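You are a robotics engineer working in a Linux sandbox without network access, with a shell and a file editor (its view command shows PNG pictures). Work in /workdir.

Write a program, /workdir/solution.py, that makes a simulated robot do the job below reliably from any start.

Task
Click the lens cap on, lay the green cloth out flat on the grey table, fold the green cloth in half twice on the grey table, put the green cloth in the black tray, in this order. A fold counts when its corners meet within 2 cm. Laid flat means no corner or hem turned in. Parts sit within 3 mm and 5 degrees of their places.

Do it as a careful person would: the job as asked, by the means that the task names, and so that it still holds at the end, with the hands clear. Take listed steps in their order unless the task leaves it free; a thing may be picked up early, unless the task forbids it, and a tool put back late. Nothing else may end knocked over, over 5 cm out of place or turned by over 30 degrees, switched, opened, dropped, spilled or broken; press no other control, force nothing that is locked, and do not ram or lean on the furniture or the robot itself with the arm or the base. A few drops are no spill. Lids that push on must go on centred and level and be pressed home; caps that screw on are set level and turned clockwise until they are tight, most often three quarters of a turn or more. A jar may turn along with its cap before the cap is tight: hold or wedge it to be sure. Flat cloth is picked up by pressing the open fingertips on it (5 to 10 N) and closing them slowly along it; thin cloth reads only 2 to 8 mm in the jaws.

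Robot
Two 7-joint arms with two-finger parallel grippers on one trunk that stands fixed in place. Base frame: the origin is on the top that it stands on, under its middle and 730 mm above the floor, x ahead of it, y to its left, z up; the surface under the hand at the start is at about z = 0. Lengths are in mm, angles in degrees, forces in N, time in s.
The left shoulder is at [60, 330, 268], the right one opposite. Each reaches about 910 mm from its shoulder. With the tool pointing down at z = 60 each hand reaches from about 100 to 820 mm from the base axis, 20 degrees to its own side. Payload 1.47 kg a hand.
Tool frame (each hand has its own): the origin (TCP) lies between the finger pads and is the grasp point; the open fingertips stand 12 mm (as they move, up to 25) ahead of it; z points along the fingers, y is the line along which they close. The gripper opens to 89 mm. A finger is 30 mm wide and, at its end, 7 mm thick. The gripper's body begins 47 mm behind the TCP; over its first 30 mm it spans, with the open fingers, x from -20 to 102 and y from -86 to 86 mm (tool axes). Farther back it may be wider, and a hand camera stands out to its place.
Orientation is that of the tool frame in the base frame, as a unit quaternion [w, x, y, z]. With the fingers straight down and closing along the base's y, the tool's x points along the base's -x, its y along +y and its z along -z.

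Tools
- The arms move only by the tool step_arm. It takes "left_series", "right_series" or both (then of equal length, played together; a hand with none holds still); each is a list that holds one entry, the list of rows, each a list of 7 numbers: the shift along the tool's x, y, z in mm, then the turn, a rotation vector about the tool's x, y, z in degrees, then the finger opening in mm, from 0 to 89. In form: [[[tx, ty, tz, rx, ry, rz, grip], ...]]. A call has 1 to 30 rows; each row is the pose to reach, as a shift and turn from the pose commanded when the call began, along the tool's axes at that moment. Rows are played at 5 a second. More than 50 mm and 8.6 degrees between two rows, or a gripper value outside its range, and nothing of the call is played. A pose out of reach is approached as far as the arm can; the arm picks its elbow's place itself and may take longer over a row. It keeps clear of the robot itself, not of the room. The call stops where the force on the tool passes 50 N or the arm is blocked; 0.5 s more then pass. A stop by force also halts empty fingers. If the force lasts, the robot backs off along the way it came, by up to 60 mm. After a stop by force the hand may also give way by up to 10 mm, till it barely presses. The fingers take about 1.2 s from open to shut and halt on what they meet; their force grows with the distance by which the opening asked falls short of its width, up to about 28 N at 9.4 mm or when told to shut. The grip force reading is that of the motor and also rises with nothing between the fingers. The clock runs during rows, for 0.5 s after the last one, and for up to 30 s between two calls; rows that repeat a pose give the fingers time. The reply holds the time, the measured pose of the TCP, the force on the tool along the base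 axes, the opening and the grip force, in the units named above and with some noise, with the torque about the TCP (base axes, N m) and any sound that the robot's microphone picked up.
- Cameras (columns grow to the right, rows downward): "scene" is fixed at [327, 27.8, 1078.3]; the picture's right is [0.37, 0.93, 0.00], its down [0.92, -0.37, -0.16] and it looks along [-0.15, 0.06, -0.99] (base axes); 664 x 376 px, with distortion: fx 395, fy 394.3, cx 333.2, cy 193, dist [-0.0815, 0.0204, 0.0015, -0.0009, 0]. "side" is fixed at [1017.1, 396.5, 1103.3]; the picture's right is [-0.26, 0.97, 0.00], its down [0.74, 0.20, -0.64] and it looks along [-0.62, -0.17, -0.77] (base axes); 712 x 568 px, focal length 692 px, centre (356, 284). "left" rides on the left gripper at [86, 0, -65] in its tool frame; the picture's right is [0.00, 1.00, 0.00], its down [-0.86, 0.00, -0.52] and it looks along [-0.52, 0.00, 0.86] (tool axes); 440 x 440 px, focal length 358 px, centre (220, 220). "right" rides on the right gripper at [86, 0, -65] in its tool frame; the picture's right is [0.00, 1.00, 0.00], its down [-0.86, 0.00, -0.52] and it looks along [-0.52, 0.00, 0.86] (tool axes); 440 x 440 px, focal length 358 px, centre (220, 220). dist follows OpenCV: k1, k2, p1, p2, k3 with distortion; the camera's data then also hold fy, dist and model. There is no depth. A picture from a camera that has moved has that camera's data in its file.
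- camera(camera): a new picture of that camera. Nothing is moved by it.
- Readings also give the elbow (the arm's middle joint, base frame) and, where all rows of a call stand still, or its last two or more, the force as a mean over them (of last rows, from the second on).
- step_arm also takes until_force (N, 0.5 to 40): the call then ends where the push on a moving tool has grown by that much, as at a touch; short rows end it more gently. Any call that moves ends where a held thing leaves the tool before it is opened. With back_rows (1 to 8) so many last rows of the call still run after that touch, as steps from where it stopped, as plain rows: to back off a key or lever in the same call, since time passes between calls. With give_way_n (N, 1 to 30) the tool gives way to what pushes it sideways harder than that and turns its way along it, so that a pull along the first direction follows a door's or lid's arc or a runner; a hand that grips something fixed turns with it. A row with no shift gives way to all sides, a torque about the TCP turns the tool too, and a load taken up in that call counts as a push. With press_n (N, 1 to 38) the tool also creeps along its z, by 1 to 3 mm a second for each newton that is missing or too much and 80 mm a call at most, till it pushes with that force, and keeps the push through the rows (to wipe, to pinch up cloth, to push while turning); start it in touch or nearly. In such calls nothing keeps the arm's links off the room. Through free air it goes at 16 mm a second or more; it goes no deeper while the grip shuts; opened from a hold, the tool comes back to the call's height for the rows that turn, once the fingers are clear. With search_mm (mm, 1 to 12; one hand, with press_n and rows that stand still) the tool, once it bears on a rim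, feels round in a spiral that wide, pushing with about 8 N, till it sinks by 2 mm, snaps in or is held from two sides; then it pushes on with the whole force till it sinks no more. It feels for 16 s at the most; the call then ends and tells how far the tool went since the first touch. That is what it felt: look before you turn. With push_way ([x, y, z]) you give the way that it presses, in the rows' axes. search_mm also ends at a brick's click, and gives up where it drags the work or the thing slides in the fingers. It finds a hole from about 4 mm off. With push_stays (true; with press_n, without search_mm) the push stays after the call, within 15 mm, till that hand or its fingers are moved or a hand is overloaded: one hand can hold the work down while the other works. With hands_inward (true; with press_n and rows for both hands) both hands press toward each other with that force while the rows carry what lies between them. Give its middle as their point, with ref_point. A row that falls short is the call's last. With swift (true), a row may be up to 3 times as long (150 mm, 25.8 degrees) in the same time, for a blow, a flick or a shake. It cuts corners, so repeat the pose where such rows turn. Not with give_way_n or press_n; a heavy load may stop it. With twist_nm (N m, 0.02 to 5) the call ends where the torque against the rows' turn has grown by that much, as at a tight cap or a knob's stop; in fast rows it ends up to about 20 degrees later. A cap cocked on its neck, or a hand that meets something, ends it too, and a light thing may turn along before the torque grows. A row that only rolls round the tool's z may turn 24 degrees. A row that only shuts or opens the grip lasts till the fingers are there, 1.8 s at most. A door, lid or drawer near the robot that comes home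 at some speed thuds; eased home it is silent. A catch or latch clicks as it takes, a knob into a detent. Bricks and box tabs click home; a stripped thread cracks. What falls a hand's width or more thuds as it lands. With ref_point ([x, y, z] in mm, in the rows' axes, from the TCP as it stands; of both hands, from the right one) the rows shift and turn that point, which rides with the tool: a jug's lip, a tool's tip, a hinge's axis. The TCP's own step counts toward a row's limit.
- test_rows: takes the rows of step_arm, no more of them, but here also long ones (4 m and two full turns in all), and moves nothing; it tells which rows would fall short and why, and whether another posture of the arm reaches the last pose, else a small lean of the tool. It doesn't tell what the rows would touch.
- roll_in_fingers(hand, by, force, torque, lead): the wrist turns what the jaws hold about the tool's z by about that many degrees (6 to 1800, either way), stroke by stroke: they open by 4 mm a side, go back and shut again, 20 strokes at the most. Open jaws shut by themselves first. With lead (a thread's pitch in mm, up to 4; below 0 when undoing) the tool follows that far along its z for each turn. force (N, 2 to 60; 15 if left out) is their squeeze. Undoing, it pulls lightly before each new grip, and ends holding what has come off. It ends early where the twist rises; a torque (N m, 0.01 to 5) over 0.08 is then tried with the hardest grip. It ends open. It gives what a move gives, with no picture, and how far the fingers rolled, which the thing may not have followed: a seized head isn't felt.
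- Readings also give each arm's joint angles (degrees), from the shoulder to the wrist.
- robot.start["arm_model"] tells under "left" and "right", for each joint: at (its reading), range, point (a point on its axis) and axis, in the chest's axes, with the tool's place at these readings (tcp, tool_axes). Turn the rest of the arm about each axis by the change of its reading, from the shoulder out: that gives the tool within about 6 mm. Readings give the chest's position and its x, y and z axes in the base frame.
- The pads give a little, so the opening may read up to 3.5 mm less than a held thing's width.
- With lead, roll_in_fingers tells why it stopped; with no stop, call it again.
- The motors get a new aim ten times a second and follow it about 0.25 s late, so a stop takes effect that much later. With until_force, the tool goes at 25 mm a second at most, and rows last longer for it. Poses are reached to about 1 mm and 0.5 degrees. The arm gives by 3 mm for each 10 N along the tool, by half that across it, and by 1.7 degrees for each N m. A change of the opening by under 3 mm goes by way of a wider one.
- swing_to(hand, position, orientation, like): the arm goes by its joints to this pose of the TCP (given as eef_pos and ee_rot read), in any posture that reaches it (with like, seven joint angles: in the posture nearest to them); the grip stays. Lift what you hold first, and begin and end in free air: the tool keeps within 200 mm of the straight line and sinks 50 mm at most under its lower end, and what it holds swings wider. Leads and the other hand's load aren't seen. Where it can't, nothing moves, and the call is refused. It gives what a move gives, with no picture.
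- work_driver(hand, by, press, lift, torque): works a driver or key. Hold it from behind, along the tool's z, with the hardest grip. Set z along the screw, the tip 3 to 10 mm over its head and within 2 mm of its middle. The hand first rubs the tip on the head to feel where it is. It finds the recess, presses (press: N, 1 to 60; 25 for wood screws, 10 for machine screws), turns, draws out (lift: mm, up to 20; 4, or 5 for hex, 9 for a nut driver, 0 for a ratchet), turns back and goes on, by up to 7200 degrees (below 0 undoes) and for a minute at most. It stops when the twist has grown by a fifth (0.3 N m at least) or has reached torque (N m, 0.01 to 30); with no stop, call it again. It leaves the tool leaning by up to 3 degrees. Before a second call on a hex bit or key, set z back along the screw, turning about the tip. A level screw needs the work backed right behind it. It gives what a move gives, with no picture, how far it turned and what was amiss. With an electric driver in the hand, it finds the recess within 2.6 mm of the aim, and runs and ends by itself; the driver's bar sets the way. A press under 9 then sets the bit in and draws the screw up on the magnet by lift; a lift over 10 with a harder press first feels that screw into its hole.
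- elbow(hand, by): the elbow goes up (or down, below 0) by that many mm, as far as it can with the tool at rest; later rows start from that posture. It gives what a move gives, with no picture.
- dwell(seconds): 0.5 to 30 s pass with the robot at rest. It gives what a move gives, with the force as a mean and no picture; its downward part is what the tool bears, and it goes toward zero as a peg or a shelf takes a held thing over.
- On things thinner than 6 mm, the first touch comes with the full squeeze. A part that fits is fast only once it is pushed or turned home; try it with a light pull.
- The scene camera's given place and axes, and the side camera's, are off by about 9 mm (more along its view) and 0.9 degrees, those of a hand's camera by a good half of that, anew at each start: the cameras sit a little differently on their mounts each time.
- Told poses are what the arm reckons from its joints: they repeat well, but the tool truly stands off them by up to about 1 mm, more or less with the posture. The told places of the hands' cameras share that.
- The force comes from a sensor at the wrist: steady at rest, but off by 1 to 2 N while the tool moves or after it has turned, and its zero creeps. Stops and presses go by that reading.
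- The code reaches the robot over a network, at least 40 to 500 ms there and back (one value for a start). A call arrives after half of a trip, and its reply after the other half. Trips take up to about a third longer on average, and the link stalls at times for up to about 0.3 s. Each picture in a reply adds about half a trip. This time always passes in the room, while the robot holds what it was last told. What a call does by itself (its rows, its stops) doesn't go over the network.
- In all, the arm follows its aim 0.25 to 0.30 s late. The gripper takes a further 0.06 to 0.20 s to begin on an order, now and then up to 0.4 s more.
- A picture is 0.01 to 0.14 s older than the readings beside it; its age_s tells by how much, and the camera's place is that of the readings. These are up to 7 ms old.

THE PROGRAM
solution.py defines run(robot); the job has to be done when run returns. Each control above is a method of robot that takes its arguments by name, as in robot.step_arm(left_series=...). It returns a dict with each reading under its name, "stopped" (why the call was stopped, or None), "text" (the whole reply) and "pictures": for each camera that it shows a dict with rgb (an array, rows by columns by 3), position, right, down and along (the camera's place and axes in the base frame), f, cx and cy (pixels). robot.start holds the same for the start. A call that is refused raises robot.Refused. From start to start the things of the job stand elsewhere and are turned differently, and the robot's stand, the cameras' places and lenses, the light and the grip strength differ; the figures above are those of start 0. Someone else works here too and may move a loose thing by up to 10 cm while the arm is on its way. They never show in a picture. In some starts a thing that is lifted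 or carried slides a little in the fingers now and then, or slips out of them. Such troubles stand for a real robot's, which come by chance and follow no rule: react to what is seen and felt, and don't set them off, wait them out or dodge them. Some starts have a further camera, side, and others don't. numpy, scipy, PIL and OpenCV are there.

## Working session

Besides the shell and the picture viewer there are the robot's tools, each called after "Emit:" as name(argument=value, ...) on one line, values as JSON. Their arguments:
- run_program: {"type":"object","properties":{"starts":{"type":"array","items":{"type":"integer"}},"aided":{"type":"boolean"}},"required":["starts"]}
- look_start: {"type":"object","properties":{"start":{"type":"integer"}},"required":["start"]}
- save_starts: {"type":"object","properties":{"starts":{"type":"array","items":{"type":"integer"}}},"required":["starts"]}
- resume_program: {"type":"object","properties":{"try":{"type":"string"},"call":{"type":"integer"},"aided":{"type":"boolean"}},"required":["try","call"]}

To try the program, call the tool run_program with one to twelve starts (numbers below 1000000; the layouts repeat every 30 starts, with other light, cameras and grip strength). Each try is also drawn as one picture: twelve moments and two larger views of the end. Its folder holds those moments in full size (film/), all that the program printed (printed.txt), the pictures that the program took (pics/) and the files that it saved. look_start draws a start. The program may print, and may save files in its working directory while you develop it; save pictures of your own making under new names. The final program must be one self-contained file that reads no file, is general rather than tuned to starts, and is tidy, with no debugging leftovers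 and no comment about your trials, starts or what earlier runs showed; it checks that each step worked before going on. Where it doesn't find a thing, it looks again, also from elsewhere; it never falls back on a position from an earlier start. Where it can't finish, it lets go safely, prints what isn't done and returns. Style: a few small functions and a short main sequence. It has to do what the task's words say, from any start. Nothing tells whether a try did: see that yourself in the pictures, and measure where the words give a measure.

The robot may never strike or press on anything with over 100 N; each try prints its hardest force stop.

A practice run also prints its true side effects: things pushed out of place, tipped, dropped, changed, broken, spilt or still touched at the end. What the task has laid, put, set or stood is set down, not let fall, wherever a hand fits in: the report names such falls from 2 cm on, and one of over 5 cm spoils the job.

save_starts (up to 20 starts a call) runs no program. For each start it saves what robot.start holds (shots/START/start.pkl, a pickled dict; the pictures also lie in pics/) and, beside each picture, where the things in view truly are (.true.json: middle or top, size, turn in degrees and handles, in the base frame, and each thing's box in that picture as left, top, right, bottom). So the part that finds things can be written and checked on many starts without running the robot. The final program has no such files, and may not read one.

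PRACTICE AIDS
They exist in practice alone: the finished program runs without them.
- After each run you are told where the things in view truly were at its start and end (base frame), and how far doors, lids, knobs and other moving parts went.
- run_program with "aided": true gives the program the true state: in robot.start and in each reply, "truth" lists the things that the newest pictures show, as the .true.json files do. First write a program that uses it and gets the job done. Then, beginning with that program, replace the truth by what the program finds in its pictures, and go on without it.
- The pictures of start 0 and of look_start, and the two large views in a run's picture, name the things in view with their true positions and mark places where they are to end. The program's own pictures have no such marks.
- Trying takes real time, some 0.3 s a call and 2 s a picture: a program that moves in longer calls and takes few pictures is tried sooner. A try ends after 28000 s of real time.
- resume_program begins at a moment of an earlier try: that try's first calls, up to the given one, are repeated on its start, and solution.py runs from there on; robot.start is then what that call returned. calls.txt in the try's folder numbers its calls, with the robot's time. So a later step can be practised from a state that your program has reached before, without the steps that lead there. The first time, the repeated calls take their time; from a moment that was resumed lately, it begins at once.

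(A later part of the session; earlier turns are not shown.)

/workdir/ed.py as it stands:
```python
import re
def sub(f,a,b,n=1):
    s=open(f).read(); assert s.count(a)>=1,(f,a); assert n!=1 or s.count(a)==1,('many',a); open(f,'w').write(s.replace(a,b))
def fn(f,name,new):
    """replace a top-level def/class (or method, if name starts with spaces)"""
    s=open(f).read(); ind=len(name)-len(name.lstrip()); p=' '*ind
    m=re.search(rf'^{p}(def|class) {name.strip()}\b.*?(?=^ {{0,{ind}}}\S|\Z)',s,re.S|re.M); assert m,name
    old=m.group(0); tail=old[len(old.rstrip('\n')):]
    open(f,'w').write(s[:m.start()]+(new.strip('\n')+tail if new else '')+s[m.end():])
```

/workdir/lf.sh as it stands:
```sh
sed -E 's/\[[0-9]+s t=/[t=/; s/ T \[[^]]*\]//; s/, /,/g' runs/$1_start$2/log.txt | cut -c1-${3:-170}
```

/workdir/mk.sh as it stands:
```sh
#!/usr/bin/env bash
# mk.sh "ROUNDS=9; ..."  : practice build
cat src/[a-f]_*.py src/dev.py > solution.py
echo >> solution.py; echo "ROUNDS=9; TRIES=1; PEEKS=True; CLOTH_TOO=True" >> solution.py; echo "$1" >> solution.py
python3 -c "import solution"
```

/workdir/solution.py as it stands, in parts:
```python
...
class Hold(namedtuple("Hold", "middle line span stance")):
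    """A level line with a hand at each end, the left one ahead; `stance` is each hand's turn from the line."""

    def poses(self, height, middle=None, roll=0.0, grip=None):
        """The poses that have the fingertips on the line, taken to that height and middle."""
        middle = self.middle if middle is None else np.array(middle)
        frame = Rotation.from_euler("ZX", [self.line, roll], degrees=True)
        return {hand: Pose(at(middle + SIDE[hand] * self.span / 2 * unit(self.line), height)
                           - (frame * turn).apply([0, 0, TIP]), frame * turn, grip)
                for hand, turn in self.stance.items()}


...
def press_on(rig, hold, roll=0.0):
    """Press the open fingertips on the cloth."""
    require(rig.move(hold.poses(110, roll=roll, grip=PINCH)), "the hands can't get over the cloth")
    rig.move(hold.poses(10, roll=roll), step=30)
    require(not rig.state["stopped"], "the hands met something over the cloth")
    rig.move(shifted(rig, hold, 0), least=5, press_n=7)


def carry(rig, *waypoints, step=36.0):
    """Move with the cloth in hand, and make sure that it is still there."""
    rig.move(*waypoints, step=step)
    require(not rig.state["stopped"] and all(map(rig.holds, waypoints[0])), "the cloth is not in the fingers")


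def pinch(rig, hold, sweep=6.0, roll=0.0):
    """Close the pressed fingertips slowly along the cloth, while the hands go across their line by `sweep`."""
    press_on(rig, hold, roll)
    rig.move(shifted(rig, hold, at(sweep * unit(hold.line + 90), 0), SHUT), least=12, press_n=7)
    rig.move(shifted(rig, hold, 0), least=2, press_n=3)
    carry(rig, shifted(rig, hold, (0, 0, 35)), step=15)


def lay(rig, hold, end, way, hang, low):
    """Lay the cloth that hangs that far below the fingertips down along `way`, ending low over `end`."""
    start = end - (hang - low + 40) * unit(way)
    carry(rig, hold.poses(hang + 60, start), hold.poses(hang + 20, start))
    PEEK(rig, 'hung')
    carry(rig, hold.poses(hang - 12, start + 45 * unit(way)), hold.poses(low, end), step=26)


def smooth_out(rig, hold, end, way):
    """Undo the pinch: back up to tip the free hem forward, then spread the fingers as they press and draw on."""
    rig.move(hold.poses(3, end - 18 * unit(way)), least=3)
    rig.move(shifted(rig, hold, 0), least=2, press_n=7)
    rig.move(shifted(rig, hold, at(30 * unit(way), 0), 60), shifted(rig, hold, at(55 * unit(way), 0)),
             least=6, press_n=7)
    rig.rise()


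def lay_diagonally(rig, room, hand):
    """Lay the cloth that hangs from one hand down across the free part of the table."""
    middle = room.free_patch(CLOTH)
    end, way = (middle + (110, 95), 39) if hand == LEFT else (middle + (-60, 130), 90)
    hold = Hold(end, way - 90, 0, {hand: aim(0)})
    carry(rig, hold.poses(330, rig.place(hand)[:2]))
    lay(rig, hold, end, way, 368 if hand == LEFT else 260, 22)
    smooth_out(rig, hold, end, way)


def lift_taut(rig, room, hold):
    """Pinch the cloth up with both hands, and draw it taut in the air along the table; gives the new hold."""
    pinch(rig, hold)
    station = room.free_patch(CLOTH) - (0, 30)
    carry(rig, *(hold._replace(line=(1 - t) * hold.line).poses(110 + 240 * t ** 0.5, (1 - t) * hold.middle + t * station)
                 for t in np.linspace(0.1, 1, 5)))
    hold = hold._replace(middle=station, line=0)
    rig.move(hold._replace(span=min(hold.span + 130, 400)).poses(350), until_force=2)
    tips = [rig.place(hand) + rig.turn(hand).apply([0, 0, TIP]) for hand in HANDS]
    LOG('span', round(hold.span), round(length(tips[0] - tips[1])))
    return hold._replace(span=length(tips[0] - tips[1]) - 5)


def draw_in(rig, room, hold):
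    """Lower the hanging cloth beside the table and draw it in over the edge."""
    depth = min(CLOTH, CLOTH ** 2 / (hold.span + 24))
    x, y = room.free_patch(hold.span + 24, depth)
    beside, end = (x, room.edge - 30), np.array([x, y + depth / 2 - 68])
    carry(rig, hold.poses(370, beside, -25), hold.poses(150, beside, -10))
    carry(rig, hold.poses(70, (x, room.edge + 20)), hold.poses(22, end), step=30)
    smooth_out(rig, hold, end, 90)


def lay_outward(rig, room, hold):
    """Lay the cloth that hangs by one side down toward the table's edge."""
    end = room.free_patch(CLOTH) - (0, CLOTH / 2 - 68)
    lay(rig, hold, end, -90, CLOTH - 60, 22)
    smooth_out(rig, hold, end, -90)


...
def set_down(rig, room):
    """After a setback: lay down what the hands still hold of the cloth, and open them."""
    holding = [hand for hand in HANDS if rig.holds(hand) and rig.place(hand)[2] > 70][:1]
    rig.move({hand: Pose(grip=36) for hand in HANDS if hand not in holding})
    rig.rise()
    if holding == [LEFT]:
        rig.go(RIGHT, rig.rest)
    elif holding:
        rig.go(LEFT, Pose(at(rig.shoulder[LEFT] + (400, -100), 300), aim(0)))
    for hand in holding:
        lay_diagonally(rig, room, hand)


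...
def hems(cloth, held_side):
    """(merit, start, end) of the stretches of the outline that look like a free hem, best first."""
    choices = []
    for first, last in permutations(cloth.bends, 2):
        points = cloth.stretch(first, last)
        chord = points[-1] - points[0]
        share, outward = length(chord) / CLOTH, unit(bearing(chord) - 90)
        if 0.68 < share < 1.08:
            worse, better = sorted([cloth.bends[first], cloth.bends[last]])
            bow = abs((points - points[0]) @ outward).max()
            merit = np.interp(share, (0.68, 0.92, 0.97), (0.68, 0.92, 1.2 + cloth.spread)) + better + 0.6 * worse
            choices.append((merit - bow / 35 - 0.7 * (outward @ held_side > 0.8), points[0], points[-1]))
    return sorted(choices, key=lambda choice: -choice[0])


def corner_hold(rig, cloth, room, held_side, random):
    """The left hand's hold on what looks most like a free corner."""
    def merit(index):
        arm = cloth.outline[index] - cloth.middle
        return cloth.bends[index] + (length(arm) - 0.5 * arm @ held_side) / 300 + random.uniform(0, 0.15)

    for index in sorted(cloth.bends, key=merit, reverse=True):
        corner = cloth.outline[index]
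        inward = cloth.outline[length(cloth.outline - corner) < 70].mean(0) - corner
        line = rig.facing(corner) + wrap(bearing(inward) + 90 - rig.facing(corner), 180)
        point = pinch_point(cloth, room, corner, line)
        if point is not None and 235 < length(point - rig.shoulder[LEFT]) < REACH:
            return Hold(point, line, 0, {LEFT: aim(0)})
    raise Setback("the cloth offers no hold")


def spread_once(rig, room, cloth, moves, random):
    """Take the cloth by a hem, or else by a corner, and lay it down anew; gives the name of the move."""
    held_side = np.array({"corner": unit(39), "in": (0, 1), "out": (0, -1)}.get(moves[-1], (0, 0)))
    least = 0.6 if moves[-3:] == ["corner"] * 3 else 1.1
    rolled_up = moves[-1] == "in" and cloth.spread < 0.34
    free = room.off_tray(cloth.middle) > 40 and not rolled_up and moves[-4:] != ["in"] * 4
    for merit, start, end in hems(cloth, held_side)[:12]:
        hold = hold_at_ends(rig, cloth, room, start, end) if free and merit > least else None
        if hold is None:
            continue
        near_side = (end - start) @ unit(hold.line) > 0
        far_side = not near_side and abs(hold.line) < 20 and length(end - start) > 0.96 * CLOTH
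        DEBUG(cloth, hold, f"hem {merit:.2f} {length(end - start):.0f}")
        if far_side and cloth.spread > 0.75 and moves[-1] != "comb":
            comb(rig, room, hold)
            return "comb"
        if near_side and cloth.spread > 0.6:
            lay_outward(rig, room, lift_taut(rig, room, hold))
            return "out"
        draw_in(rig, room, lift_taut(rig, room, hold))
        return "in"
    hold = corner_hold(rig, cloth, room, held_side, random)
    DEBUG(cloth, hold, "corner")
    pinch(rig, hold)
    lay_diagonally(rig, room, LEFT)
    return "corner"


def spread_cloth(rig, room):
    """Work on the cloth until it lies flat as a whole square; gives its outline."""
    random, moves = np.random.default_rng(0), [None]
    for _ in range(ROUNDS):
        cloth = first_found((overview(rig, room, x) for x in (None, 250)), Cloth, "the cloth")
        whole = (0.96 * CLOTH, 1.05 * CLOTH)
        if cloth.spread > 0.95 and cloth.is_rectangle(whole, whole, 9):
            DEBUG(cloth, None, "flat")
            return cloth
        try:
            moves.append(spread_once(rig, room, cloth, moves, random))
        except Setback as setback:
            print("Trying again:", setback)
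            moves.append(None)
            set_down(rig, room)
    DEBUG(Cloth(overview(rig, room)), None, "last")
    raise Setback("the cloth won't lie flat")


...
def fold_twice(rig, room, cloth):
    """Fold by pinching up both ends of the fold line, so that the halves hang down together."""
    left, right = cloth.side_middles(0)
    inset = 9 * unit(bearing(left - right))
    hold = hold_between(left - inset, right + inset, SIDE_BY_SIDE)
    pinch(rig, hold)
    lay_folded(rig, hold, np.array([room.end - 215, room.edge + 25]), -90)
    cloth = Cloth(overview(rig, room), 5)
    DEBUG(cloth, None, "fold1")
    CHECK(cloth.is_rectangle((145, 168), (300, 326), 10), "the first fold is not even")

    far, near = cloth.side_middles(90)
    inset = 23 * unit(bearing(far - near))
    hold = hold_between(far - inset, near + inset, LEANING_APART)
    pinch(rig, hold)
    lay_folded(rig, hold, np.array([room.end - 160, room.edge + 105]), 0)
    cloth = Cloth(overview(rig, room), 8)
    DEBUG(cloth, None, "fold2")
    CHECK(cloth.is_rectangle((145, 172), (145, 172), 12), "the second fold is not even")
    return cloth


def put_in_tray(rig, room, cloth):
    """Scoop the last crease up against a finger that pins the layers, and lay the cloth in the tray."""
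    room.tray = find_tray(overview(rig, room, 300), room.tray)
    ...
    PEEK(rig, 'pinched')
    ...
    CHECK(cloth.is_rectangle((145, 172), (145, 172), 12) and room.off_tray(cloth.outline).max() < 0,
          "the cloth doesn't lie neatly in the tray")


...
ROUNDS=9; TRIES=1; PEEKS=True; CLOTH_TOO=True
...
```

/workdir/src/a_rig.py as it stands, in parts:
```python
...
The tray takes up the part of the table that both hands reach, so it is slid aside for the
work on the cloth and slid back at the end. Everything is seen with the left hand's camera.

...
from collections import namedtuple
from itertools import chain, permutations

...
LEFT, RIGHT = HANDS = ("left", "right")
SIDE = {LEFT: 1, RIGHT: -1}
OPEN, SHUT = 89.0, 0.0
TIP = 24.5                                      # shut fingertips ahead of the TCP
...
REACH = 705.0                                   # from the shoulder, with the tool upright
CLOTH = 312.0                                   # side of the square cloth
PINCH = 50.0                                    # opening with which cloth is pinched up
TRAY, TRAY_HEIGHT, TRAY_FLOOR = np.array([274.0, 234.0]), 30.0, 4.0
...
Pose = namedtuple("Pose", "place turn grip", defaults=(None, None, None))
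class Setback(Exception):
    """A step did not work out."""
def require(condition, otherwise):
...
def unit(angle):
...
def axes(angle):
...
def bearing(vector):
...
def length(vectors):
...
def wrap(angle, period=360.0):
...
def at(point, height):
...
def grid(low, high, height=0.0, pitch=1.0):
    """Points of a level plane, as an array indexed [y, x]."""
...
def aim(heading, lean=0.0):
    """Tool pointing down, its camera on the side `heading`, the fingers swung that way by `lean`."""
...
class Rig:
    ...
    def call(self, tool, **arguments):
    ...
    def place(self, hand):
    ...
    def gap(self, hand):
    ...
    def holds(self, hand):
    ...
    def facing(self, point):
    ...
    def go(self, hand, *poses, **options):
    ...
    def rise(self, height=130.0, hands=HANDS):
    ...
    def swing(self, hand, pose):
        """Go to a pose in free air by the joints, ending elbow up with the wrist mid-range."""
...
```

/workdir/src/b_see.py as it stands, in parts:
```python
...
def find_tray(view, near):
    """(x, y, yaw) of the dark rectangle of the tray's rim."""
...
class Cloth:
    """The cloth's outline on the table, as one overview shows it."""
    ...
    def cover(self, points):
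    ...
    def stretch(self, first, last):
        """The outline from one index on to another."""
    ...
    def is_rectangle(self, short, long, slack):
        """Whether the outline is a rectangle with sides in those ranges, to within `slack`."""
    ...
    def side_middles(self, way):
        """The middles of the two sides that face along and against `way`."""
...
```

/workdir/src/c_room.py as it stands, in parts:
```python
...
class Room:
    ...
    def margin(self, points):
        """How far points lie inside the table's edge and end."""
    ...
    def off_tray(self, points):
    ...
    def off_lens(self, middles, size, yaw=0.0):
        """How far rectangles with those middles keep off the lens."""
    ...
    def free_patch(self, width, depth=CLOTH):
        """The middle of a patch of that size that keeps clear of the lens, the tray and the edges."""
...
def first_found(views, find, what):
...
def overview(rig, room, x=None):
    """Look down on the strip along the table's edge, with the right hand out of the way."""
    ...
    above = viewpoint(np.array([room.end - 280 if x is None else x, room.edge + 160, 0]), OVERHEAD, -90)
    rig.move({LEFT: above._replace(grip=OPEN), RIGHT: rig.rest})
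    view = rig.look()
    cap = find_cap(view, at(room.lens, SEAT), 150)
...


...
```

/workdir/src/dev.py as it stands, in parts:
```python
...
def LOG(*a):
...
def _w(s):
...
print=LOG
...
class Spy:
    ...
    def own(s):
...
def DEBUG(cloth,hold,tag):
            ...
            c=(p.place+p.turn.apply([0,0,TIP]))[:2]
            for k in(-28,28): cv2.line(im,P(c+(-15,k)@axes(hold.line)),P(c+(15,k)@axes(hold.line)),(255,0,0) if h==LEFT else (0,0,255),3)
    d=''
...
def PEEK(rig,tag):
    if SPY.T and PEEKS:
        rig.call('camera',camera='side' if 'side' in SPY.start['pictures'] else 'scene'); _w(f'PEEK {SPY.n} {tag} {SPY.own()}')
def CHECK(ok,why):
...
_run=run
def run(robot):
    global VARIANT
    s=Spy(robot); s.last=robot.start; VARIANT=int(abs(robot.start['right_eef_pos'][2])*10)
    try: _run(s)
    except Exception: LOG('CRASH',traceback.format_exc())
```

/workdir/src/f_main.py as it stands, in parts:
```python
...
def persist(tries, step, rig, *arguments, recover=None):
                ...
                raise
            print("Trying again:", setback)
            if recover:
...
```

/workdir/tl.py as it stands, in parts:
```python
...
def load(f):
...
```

```bash
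cd /workdir && bash lf.sh 015 3 130 | grep "left \[37[0-9].*51[0-9]\|^149\|^14[0-6] " ; for s in 22 19 1 5; do bash lf.sh 015 $s 130 | grep "left \[37[0-9].*51[0-9]" | grep -o "q .*" | tr '\n' ' '; echo; done; grep -h "^16[0-9].*press_n" runs/015_start22/log.txt | cut -c1-60; grep -h "^17[0-9] \[" runs/015_start22/log.txt | grep left | cut -c1-60
```

```text
40 [t=53.0] left [375.5,-104.3,511.5] F [-0.4,0.6,-0.4] gap 88.7 0.0 q [20,-37,0,107,8,92,-23] E [218,311,534] 
50 [t=70.8] left [375.8,-105.8,511.0] F [-0.2,0.8,-0.4] gap 88.7 0.1 q [20,-36,0,107,8,92,-23] E [219,310,535] 
82 [t=136.1] left [374.9,-106.2,510.0] F [-0.4,0.6,-0.3] gap 88.4 0.1 q [-17,-40,18,106,25,98,-40] E [135,247,525] 
98 [t=168.8] left [376.7,-105.9,510.9] F [-0.4,0.8,-0.4] gap 88.4 0.0 q [-31,-43,22,105,32,103,-47] E [113,211,516] 
115 [t=207.6] left [375.8,-107.2,509.7] F [-0.1,0.3,-0.3] gap 88.7 0.0 q [-35,-44,24,105,34,104,-49] E [106,199,512] 
131 [t=246.3] left [376.4,-105.4,510.6] F [-0.3,0.1,-0.3] gap 88.7 0.1 q [-50,-49,26,103,41,111,-56] E [90,152,497] 
140 [t=269.2] left [268.6,-307.2,413.2] F [-0.1,-0.2,-0.1] gap 3.6 3.4 q [-79,-51,69,73,54,117,6] E [124,30,467] 
141 cam side
142 [t=274.4] left [566.1,-60.8,46.9] F [-0.2,-0.4,0.0] gap 3.6 3.6 q [-97,-60,93,140,72,66,-58] E [160,-42,411] 
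143 [t=275.6] left [552.4,-72.5,28.6] F [0.6,-0.1,2.6] gap 3.6 3.5 q [-96,-61,96,140,74,64,-57] E [154,-42,407] 
144 [t=276.6] left [552.7,-72.6,28.1] F [-0.7,0.6,7.2] gap 3.6 3.3 q [-96,-61,96,140,74,64,-57] E [155,-43,407] {'press_n': 7}
145 [t=279.6] left [595.8,-38.2,23.6] F [-1.3,-1.0,7.2] gap 60.9 1.8 q [-107,-60,98,138,74,64,-65] E [201,-61,408] {'press_n': 7}
146 [t=280.8] left [594.0,-37.5,127.4] F [0.1,-0.1,0.1] gap 60.0 0.0 q [-98,-58,79,136,60,74,-59] E [173,-35,434] 
147 [t=283.4] left [375.7,-105.7,511.2] F [-0.1,0.1,0.0] gap 88.7 0.0 q [-62,-53,27,102,47,117,-62] E [85,109,481] 
149 [t=286.4] left [363.9,-205.2,187.7] F [-0.1,-0.4,0.2] gap 54.1 0.1 q [-88,-116,48,128,90,136,-30] E [97,-28,174] 
149  >> left hand out of reach,approached as far as the arm can: row 8 (row 8: the arm would meet the robot's body; short by 12.0 
151 [t=290.0] left [376.9,-104.8,511.7] F [-0.2,-0.1,-0.5] gap 88.7 0.0 q [-87,-63,24,99,59,135,-75] E [112,16,445] 
155 [t=296.2] left [375.4,-105.3,511.0] F [-0.1,-0.2,-0.3] gap 88.7 0.0 q [-87,-63,24,99,59,135,-75] E [112,16,444] 
159 [t=302.3] left [374.8,-104.4,511.0] F [-0.2,0.1,-0.4] gap 88.7 0.1 q [-88,-64,24,99,60,136,-76] E [113,11,441] 
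q [16,-36,2,107,10,93,-25] E [211,305,535]  q [16,-36,2,107,9,93,-24] E [212,305,536]  q [-22,-41,20,105,27,100,-42] E [127,234,522]  q [-29,-42,22,104,30,102,-45] E [118,216,519]  q [-45,-46,26,103,38,108,-54] E [96,170,504]  q [-41,-45,25,104,36,106,-52] E [100,182,508]  q [-91,49,152,105,-28,100,13] E [425,312,496]  q [-14,-39,16,106,23,97,-38] E [144,255,527]  q [-4,-38,11,106,19,95,-34] E [164,274,531]  q [-17,-40,18,106,25,98,-40] E [136,246,525]  q [-30,-43,22,105,31,102,-46] E [113,215,516]  
q [18,-36,1,107,8,92,-24] E [217,307,536]  q [19,-36,0,107,9,92,-25] E [218,308,535]  q [20,-36,0,107,8,92,-24] E [221,309,536]  q [13,-36,3,106,11,93,-27] E [205,299,536]  q [6,-37,7,107,14,93,-30] E [187,292,534]  q [-9,-38,14,106,21,96,-37] E [155,264,530]  q [-22,-40,19,105,28,100,-44] E [129,233,523]  q [-86,52,152,105,-31,102,14] E [443,304,487]  q [-18,28,50,130,-37,37,64] E [408,79,510] {'press_n': 3} q [-27,-41,21,105,29,101,-46] E [122,222,521]  q [-40,-45,25,104,36,106,-52] E [103,185,510]  q [-17,-40,17,106,25,98,-41] E [137,248,526]  
q [18,-37,1,108,9,92,-24] E [215,310,534]  q [13,-37,4,107,11,93,-26] E [201,302,534]  q [5,-37,7,107,14,94,-30] E [185,290,534]  q [-16,-40,16,106,24,98,-40] E [137,252,524]  q [-28,-42,21,105,30,101,-46] E [117,220,518]  q [-32,-43,22,105,32,103,-48] E [112,208,516]  q [-33,-43,23,104,32,103,-47] E [110,206,515]  q [-40,-45,24,104,36,106,-51] E [100,185,508]  q [-28,-43,21,106,30,101,-46] E [115,221,517]  q [-109,43,157,106,-18,95,2] E [366,329,516]  
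q [20,-36,0,107,8,92,-23] E [221,307,536]  q [20,-36,0,107,8,92,-23] E [220,311,535]  q [8,-37,6,107,13,93,-28] E [191,295,534]  q [6,-36,7,106,14,94,-29] E [190,289,536]  q [4,-36,8,106,15,94,-30] E [182,286,535]  q [8,-36,6,107,13,93,-29] E [191,293,535]  q [-3,-37,11,106,18,95,-34] E [167,274,532]  q [-16,-40,17,106,25,98,-40] E [137,249,525]  q [-12,-39,15,106,22,96,-38] E [147,259,528]  
165 [849s t=327.0] left [639.6, -229.1, 26.5] F [-0.1, 1.3, 
165 [849s t=327.0] right [345.3, -230.9, 31.7] F [0.1, -0.8,
166 [857s t=330.0] left [640.4, -283.9, 21.6] F [0.0, 1.7, 7
166 [857s t=330.0] right [346.2, -284.7, 22.3] F [-0.2, 1.8,
171 [867s t=339.6] left [636.9, -144.7, 133.1] F [0.3, -0.0,
172 [869s t=341.0] left [637.2, -145.0, 34.3] F [0.3, 0.1, -
173 [874s t=343.6] left [638.6, -145.3, 24.4] F [-0.9, 1.3, 
174 [891s t=349.6] left [641.4, -140.2, 26.9] F [0.3, 0.7, 6
175 [895s t=350.6] left [640.5, -139.6, 27.3] F [0.8, -0.3, 
176 [901s t=352.7] left [639.4, -139.7, 59.8] F [0.2, -0.2, 
177 [911s t=355.9] left [615.3, -188.4, 373.9] F [-0.0, -0.1
178 [914s t=357.1] left [619.6, -189.1, 373.9] F [-1.2, 0.5,
179 [925s t=360.2] left [606.1, -348.8, 174.1] F [-0.5, -0.1
```

```bash
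cd /workdir && cp -r src old/src2 && cat > src/e_cloth.py <<'EOF'
# ---------------------------------------------------------------- handling the cloth

ALONG = {LEFT: aim(-90), RIGHT: aim(-90)}                       # the fingers close along the line
ACROSS = {LEFT: aim(0), RIGHT: aim(0)}
ACROSS_REVERSED = {LEFT: aim(-180, -8), RIGHT: aim(0)}
LEANING_APART = {LEFT: aim(-180, 8), RIGHT: aim(-180, -22)}     # lets the fingertips come close together


class Hold(namedtuple("Hold", "middle line span stance opening", defaults=(PINCH,))):
    """A level line with a hand at each end, the left one ahead; `stance` is each hand's turn from the line."""

    def poses(self, height, middle=None, roll=0.0, grip=None):
        """The poses that have the fingertips on the line, taken to that height and middle."""
        middle = self.middle if middle is None else np.array(middle)
        frame = Rotation.from_euler("ZX", [self.line, roll], degrees=True)
        return {hand: Pose(at(middle + SIDE[hand] * self.span / 2 * unit(self.line), height)
                           - (frame * turn).apply([0, 0, TIP]), frame * turn, grip)
                for hand, turn in self.stance.items()}

    def shifted(self, rig, shift=(0, 0), up=0.0, apart=0.0, grip=None):
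        """The poses that the hands have now, shifted."""
        return {hand: Pose(rig.place(hand) + at(shift + SIDE[hand] * apart / 2 * unit(self.line), up), grip=grip)
                for hand in self.stance}


def hold_between(left, right, *style):
    return Hold((left + right) / 2, bearing(left - right), length(left - right), *style)


def press_on(rig, hold, roll=0.0, force=7):
    """Press the open fingertips on the cloth."""
    require(rig.move(hold.poses(110, roll=roll, grip=hold.opening)), "the hands can't get over the cloth")
    rig.move(hold.poses(12, roll=roll), step=30)
    require(not rig.state["stopped"], "the hands met something over the cloth")
    rig.move(hold.shifted(rig), least=5, press_n=force)


def carry(rig, *waypoints, step=36.0):
    """Move with the cloth in hand, and make sure that it is still there."""
    rig.move(*waypoints, step=step)
    require(not rig.state["stopped"] and all(map(rig.holds, waypoints[0])), "the cloth is not in the fingers")


def pinch(rig, hold, sweep=0.0, roll=0.0, force=7, lift=30):
    """Close the pressed fingertips slowly along the cloth, while the hands go across their line by `sweep`."""
    slack = np.clip(hold.span - 160, 0, hold.opening - 6) if hold.stance is ALONG else 0
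    press_on(rig, hold, roll, force)
    rig.move(hold.shifted(rig, sweep * unit(hold.line + 90), apart=-slack, grip=SHUT), least=6, press_n=force)
    rig.move(hold.shifted(rig), least=2, press_n=3)
    carry(rig, hold.shifted(rig, up=lift), step=15)
    return hold._replace(span=hold.span - slack)


def lay(rig, hold, end, way, hang, low):
    """Lay the cloth that hangs that far below the fingertips down along `way`, ending low over `end`."""
    start = end - (hang - low + 40) * unit(way)
    carry(rig, hold.poses(hang + 60, start))
    PEEK(rig, 'hung')
    carry(rig, hold.poses(hang + 20, start), hold.poses(hang - 12, start + 45 * unit(way)), hold.poses(low, end),
          step=26)


def smooth_out(rig, hold, end, way):
    """Undo the pinch: back up to tip the free hem forward, then spread the fingers as they press and draw on."""
    rig.move(hold.poses(3, end - 18 * unit(way)), least=3)
    rig.move(hold.shifted(rig), least=2, press_n=7)
    rig.move(hold.shifted(rig, 30 * unit(way), grip=60), hold.shifted(rig, 55 * unit(way)), least=6, press_n=7)


def lay_diagonally(rig, room, hand):
    """Lay the cloth that hangs from one hand down across the free part of the table."""
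    middle = room.free_patch(CLOTH)
    end, way = (middle + (120, 105), 39) if hand == LEFT else (middle + (-60, 130), 90)
    hold = Hold(end, way, 0, {hand: ALONG[hand]})
    carry(rig, hold.poses(330, rig.place(hand)[:2]))
    lay(rig, hold, end, way, 380 if hand == LEFT else 260, 15)
    rig.move(hold.shifted(rig, 15 * unit(way), grip=70), least=4)
    rig.rise()


def lift_taut(rig, room, hold):
    """Pinch the cloth up with both hands, and draw it taut in the air along the table; gives the new hold."""
    hold = pinch(rig, hold)
    station = room.free_patch(CLOTH) - (0, 30)
    carry(rig, *(hold._replace(line=(1 - t) * hold.line).poses(110 + 240 * t ** 0.5, (1 - t) * hold.middle + t * station)
                 for t in np.linspace(0.1, 1, 5)))
    hold = hold._replace(middle=station, line=0)
    rig.move(hold._replace(span=min(hold.span + 150, 390)).poses(350), until_force=2)
    tips = [rig.place(hand) + rig.turn(hand).apply([0, 0, TIP]) for hand in HANDS]
    LOG('span', round(hold.span), round(length(tips[0] - tips[1])), 'gaps', rig.gap(LEFT), rig.gap(RIGHT))
    return hold._replace(span=length(tips[0] - tips[1]) - 5)


def draw_in(rig, room, hold):
    """Lower the hanging cloth beside the table and draw it in over the edge."""
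    width = hold.span + (24 if hold.stance is not ALONG else 64)
    depth = min(CLOTH, CLOTH ** 2 / width)
    x, y = room.free_patch(width, depth)
    beside, end = (x, room.edge - 30), np.array([x, y + depth / 2 - 68])
    carry(rig, hold.poses(370, beside, -25), hold.poses(150, beside, -10), hold.poses(70, (x, room.edge + 20)),
          hold.poses(22, end), step=32)
    if hold.stance is ALONG:
        carry(rig, hold.poses(9, end + (0, 45)))
        rig.move(hold.shifted(rig, apart=44, grip=PINCH), least=4)
    else:
        smooth_out(rig, hold, end, 90)


def lay_outward(rig, room, hold):
    """Lay the cloth that hangs by one side down toward the table's edge."""
    end = room.free_patch(CLOTH) - (0, CLOTH / 2 - 68)
    lay(rig, hold, end, -90, CLOTH - 60, 22)
    smooth_out(rig, hold, end, -90)


def comb(rig, room, hold, slack):
    """Slide the cloth out by its far side until the near side hangs down and falls open, and slide it back taut."""
    press_on(rig, hold)
    x, y = room.free_patch(CLOTH)
    height = rig.place(RIGHT)[2] - TIP
    for middle in ((x, room.edge + 150), (x, y + CLOTH / 2 - 36)):
        rig.move(hold._replace(line=0, span=hold.span + slack).poses(height, middle), step=14, press_n=7)


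def set_down(rig, room):
    """After a setback: lay down what the hands still hold of the cloth, and open them."""
    holding = [hand for hand in HANDS if rig.holds(hand) and rig.place(hand)[2] > 70][:1]
    rig.move({hand: Pose(grip=36) for hand in HANDS if hand not in holding})
    rig.rise()
    if holding == [LEFT]:
        rig.go(RIGHT, rig.rest)
    elif holding:
        rig.go(LEFT, Pose(at(rig.shoulder[LEFT] + (400, -100), 300), aim(0)))
    for hand in holding:
        lay_diagonally(rig, room, hand)


# ---------------------------------------------------------------- spreading the cloth

def pinch_point(cloth, room, near, closing, opening, spare=6.0, cover=0.62):
    """The point closest to `near` where both fingertips land on cloth that lies firm, with some to spare."""
    points = near + grid((-90, -90), (91, 91), 0, 2)[..., :2].reshape(-1, 2)
    points = points[(cloth.cover(points) > 0.5) & (room.off_lens(points, (134, 40), closing) > 2)]
    for offset in (-opening / 2 - spare, -opening / 2, 0, opening / 2, opening / 2 + spare):
        tip = points[:, None] + np.c_[np.full(15, offset), np.linspace(-14, 14, 15)] @ axes(closing)
        firm = (room.margin(tip) > -5) | (room.off_tray(tip) < 0)
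        points = points[((cloth.cover(tip) * firm).mean(1) > cover) & (abs(room.off_tray(tip) + 5).min(1) > 14)]
    return points[np.argmin(length(points - near))] if len(points) else None


def hold_at_ends(rig, cloth, room, start, end, across):
    """The hold near two places of the outline; None if the hands can't take it."""
    line = wrap(bearing(end - start) - 35, 180) + 35
    bite = (line + 90, PINCH, 11, 0.85) if across else (line, NIP)
    right, left = (pinch_point(cloth, room, place, *bite) for place in sorted((start, end), key=unit(line).dot))
    if left is None or right is None or not 235 < length(right - rig.shoulder[RIGHT]) < REACH:
        return None
    if not across:
        stance, least_span, least_reach = ALONG, 165, 225
    elif line < min(80, rig.facing(left) + 155):
        stance, least_span, least_reach = ACROSS, 190, 235
    else:
        stance, least_span, least_reach = ACROSS_REVERSED, 240, 200
    hold = hold_between(left, right, stance, bite[1])
    return hold if hold.span > least_span and least_reach < length(left - rig.shoulder[LEFT]) < REACH else None


def hems(cloth, held_side):
    """(merit, start, end) of the stretches of the outline that look like a free hem, best first."""
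    choices = []
    for first, last in permutations(cloth.bends, 2):
        points = cloth.stretch(first, last)
        chord = points[-1] - points[0]
        share, outward = length(chord) / CLOTH, unit(bearing(chord) - 90)
        worse, better = sorted([cloth.bends[first], cloth.bends[last]])
        merit = (np.interp(share, (0.64, 0.92, 0.97), (0.64, 0.92, 0.97 + 1.2 * cloth.spread ** 3)) + better + 0.6 * worse
                 - abs((points - points[0]) @ outward).max() / 40 - 0.7 * (outward @ held_side > 0.8))
        if 0.64 < share < 1.08 and merit > 0.7:
            choices.append((merit, points[0], points[-1]))
    return sorted(choices, key=lambda choice: -choice[0])[:12]


def far_pairs(cloth, random):
    """(0, one, other) of the outline's tips that lie far apart and look most like corners, best first."""
    tips = list(cloth.bends)
    tips = [tips[k] for k in cv2.convexHull(cloth.outline[tips].astype(np.float32), returnPoints=False)[:, 0]]
    pairs = sorted(combinations(tips, 2), reverse=True, key=lambda pair: random.uniform(0, 0.15) + 0.3 * sum(
        map(cloth.bends.get, pair)) + length(np.subtract(*cloth.outline[list(pair)])) / CLOTH)
    return [(0, *cloth.outline[list(pair)]) for pair in pairs[:12]]


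def corner_hold(rig, cloth, room, held_side, random):
    """The left hand's hold on what looks most like a free corner."""
    def merit(index):
        arm = cloth.outline[index] - cloth.middle
        return cloth.bends[index] + (length(arm) - arm @ held_side) / 400 + random.uniform(0, 0.15)

    for index in sorted(cloth.bends, key=merit, reverse=True):
        corner = cloth.outline[index]
        inward = cloth.outline[length(cloth.outline - corner) < 50].mean(0) - corner
        heading = rig.facing(corner) + wrap(bearing(inward) - rig.facing(corner), 180)
        point = pinch_point(cloth, room, corner, heading + 90, NIP)
        if point is not None and 235 < length(point - rig.shoulder[LEFT]) < REACH:
            return Hold(point, heading, 0, {LEFT: aim(0)}, NIP)
    raise Setback("the cloth offers no hold")


def spread_once(rig, room, cloth, last_move, stuck, random):
    """Take the cloth by a hem, by two tips or else by a corner, and lay it down anew; gives the name of the move."""
    held_side = np.array({"corner": unit(39), "in": (0, 1), "out": (0, -1)}.get(last_move, (0, 0)))
    for merit, start, end in [] if stuck else hems(cloth, held_side) + far_pairs(cloth, random):
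        slack = CLOTH - length(end - start)
        whole = merit > 1.6 and slack < 25 and cloth.spread > 0.6
        hold = hold_at_ends(rig, cloth, room, start, end, whole)
        if hold is None:
            continue
        near_side = (end - start) @ unit(hold.line) > 0
        DEBUG(cloth, hold, f"{merit:.2f} {length(end - start):.0f}")
        if whole and not near_side and abs(hold.line) < 20 and cloth.spread > 0.75 and last_move != "comb":
            comb(rig, room, hold, max(slack, 0))
            return "comb"
        if whole and near_side:
            lay_outward(rig, room, lift_taut(rig, room, hold))
            return "out"
        draw_in(rig, room, lift_taut(rig, room, hold))
        return "in"
    hold = corner_hold(rig, cloth, room, held_side, random)
    DEBUG(cloth, hold, "corner")
    pinch(rig, hold)
    lay_diagonally(rig, room, LEFT)
    return "corner"


def spread_cloth(rig, room):
    """Work on the cloth until it lies flat as a whole square; gives its outline."""
    random, move, spreads = np.random.default_rng(0), None, []
    for _ in range(ROUNDS):
        cloth = first_found((overview(rig, room, x) for x in (None, 250)), Cloth, "the cloth")
        whole = (0.96 * CLOTH, 1.05 * CLOTH)
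        if cloth.spread > 0.95 and cloth.is_rectangle(whole, whole, 9):
            DEBUG(cloth, None, "flat")
            return cloth
        if rig.state["t"] > TMAX: break  # DEV
        spreads = [cloth.spread] if move == "corner" else spreads + [cloth.spread]
        stuck = (move == "in" and cloth.spread < 0.3
                 or len(spreads) > 3 and max(spreads[-3:]) < min(spreads[-4] + 0.08, 0.65))
        try:
            move = spread_once(rig, room, cloth, move, stuck, random)
        except Setback as setback:
            print("Trying again:", setback)
            move = None
            set_down(rig, room)
    DEBUG(Cloth(overview(rig, room)), None, "last")
    raise Setback("the cloth won't lie flat")


# ---------------------------------------------------------------- folding the cloth and putting it away

def fold(rig, room, hold, crease, way, force=7):
    """Pinch up both ends of the fold line, so that the halves hang together, and lay them down along `way`."""
    pinch(rig, hold, force=force)
    hang = CLOTH / 2 - hold.opening / 2
    carry(rig, hold.poses(hang + 60), step=22)
    hold = hold._replace(line=(way + 90) % 180)
    lay(rig, hold, crease - (hold.opening / 2 + 20) * unit(way), way, hang, 16)
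    carry(rig, hold.poses(10, crease - (hold.opening / 2 + 3) * unit(way)), step=10)
    LOG('gaps', rig.gap(LEFT), rig.gap(RIGHT))
    rig.move(hold.poses(10, crease, grip=36), least=4)
    return Cloth(overview(rig, room), 6)


def fold_twice(rig, room, cloth):
    left, right = cloth.side_middles(0)
    inset = 9 * unit(bearing(left - right))
    cloth = fold(rig, room, hold_between(left - inset, right + inset, ACROSS), (room.end - 215, room.edge + 25), -90)
    DEBUG(cloth, None, "fold1")
    CHECK(cloth.is_rectangle((145, 168), (300, 326), 10), "the first fold is not even")

    far, near = cloth.side_middles(90)
    inset = 20 * unit(bearing(far - near))
    opening, force = [(50, 5), (50, 10), (70, 5), (70, 10)][VARIANT % 4]
    LOG('fold variant', opening, force)
    cloth = fold(rig, room, hold_between(far - inset, near + inset, LEANING_APART, opening), (room.end - 345, room.edge + 95), 180, force)
    DEBUG(cloth, None, "fold2")
    CHECK(cloth.is_rectangle((145, 172), (145, 172), 12), "the second fold is not even")
    return cloth


def put_in_tray(rig, room, cloth):
    """Scoop the last crease up against a finger that pins the layers, and draw the cloth low over the tray's rim."""
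    room.tray = find_tray(overview(rig, room, 300), room.tray)
    crease, hems_side = cloth.side_middles(180)
    way = bearing(crease - hems_side)
    bite = [30, 48][VARIANT // 4 % 2]
    LOG('carry variant', bite)
    opening = bite + 12
    hold = Hold(crease - (bite - opening / 2) * unit(way), wrap(way - 90), 116, LEANING_APART, opening)
    pinch(rig, hold, sweep=2 - opening / 2, roll=-5, lift=12)
    PEEK(rig, 'pinched')
    LOG('gaps', rig.gap(LEFT), rig.gap(RIGHT))
    hold, (x, y, _) = hold._replace(line=90), room.tray
    carry(rig, hold.poses(42, (x + TRAY[0] / 2 + 25, y)), hold.poses(42, (x + TRAY[0] / 2 - 25, y)),
          hold.poses(24, (x + 40, y)), step=10)
    PEEK(rig, 'rim')
    carry(rig, hold.poses(15, (x - 60, y)), step=10)
    PEEK(rig, 'laid')
    rig.move(hold.shifted(rig, (-20, 0), grip=40), least=4)
    cloth = Cloth(overview(rig, room, 250), 12)
    DEBUG(cloth, None, "tray")
    CHECK(cloth.is_rectangle((145, 172), (145, 172), 12) and room.off_tray(cloth.outline).max() < 0,
          "the cloth doesn't lie neatly in the tray")


EOF
python3 - <<'EOF'
from ed import *
sub('src/a_rig.py','import chain, permutations','import chain, combinations, permutations')
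sub('src/a_rig.py','PINCH = 50.0                                    # opening with which cloth is pinched up','PINCH, NIP = 50.0, 40.0                         # openings with which cloth is pinched up')
sub('src/c_room.py',"""    rig.move({LEFT: above._replace(grip=OPEN), RIGHT: rig.rest})
""","""    poses = {LEFT: above._replace(grip=OPEN), RIGHT: rig.rest}
    rig.move(poses)
    for hand, pose in poses.items():
        if abs(rig.state[hand + "_joint angles"][2]) > 8 or length(rig.place(hand) - pose.place) > 8:
            rig.swing(hand, pose)       # undoes the drift of the elbow
""")
sub('src/dev.py',"global VARIANT\n","global VARIANT,NIP\n")
sub('src/dev.py',"    try: _run(s)","    NIP=[50,40,32][VARIANT//8%3]; LOG('NIP',NIP)\n    try: _run(s)")
sub('src/dev.py',"for k in(-28,28): cv2.line(im,P(c+(-15,k)@axes(hold.line)),P(c+(15,k)@axes(hold.line))","A=axes(bearing(p.turn.apply([1,0,0])))\n            for k in(-hold.opening/2-3,hold.opening/2+3): cv2.line(im,P(c+(-15,k)@A),P(c+(15,k)@A)")
sub('src/dev.py',"""rig.call('camera',camera='side' if 'side' in SPY.start['pictures'] else 'scene'); _w(f'PEEK {SPY.n} {tag} {SPY.own()}')""","""rig.call('camera',camera='side' if 'side' in SPY.start['pictures'] else 'scene'); c=np.array(SPY.own()[0]); _w(f'PEEK {SPY.n} {tag} {SPY.own()} max {length(c[:,None]-c).max():.0f}')""")
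sub('mk.sh','CLOTH_TOO=True"','CLOTH_TOO=True; TMAX=480"')
EOF
bash mk.sh "ROUNDS=14"; python3 - <<'EOF'
import pickle
for s in range(30):
    v=int(abs(pickle.load(open(f'shots/{s}/start.pkl','rb'))['right_eef_pos'][2])*10); print(s,(v%4,v//4%2,v//8%3),end='; ')
EOF
```

```text
0 (1, 0, 2); 1 (2, 0, 2); 2 (1, 1, 1); 3 (1, 0, 0); 4 (0, 1, 2); 5 (0, 1, 0); 6 (0, 0, 0); 7 (3, 0, 2); 8 (0, 0, 0); 9 (1, 1, 0); 10 (3, 1, 0); 11 (3, 0, 2); 12 (3, 0, 2); 13 (1, 0, 2); 14 (1, 0, 2); 15 (3, 0, 0); 16 (2, 1, 1); 17 (1, 0, 0); 18 (2, 0, 2); 19 (2, 1, 0); 20 (2, 0, 2); 21 (2, 1, 1); 22 (1, 0, 2); 23 (1, 1, 1); 24 (3, 1, 1); 25 (1, 0, 1); 26 (1, 0, 1); 27 (3, 1, 2); 28 (0, 0, 0); 29 (2, 0, 2); 
```

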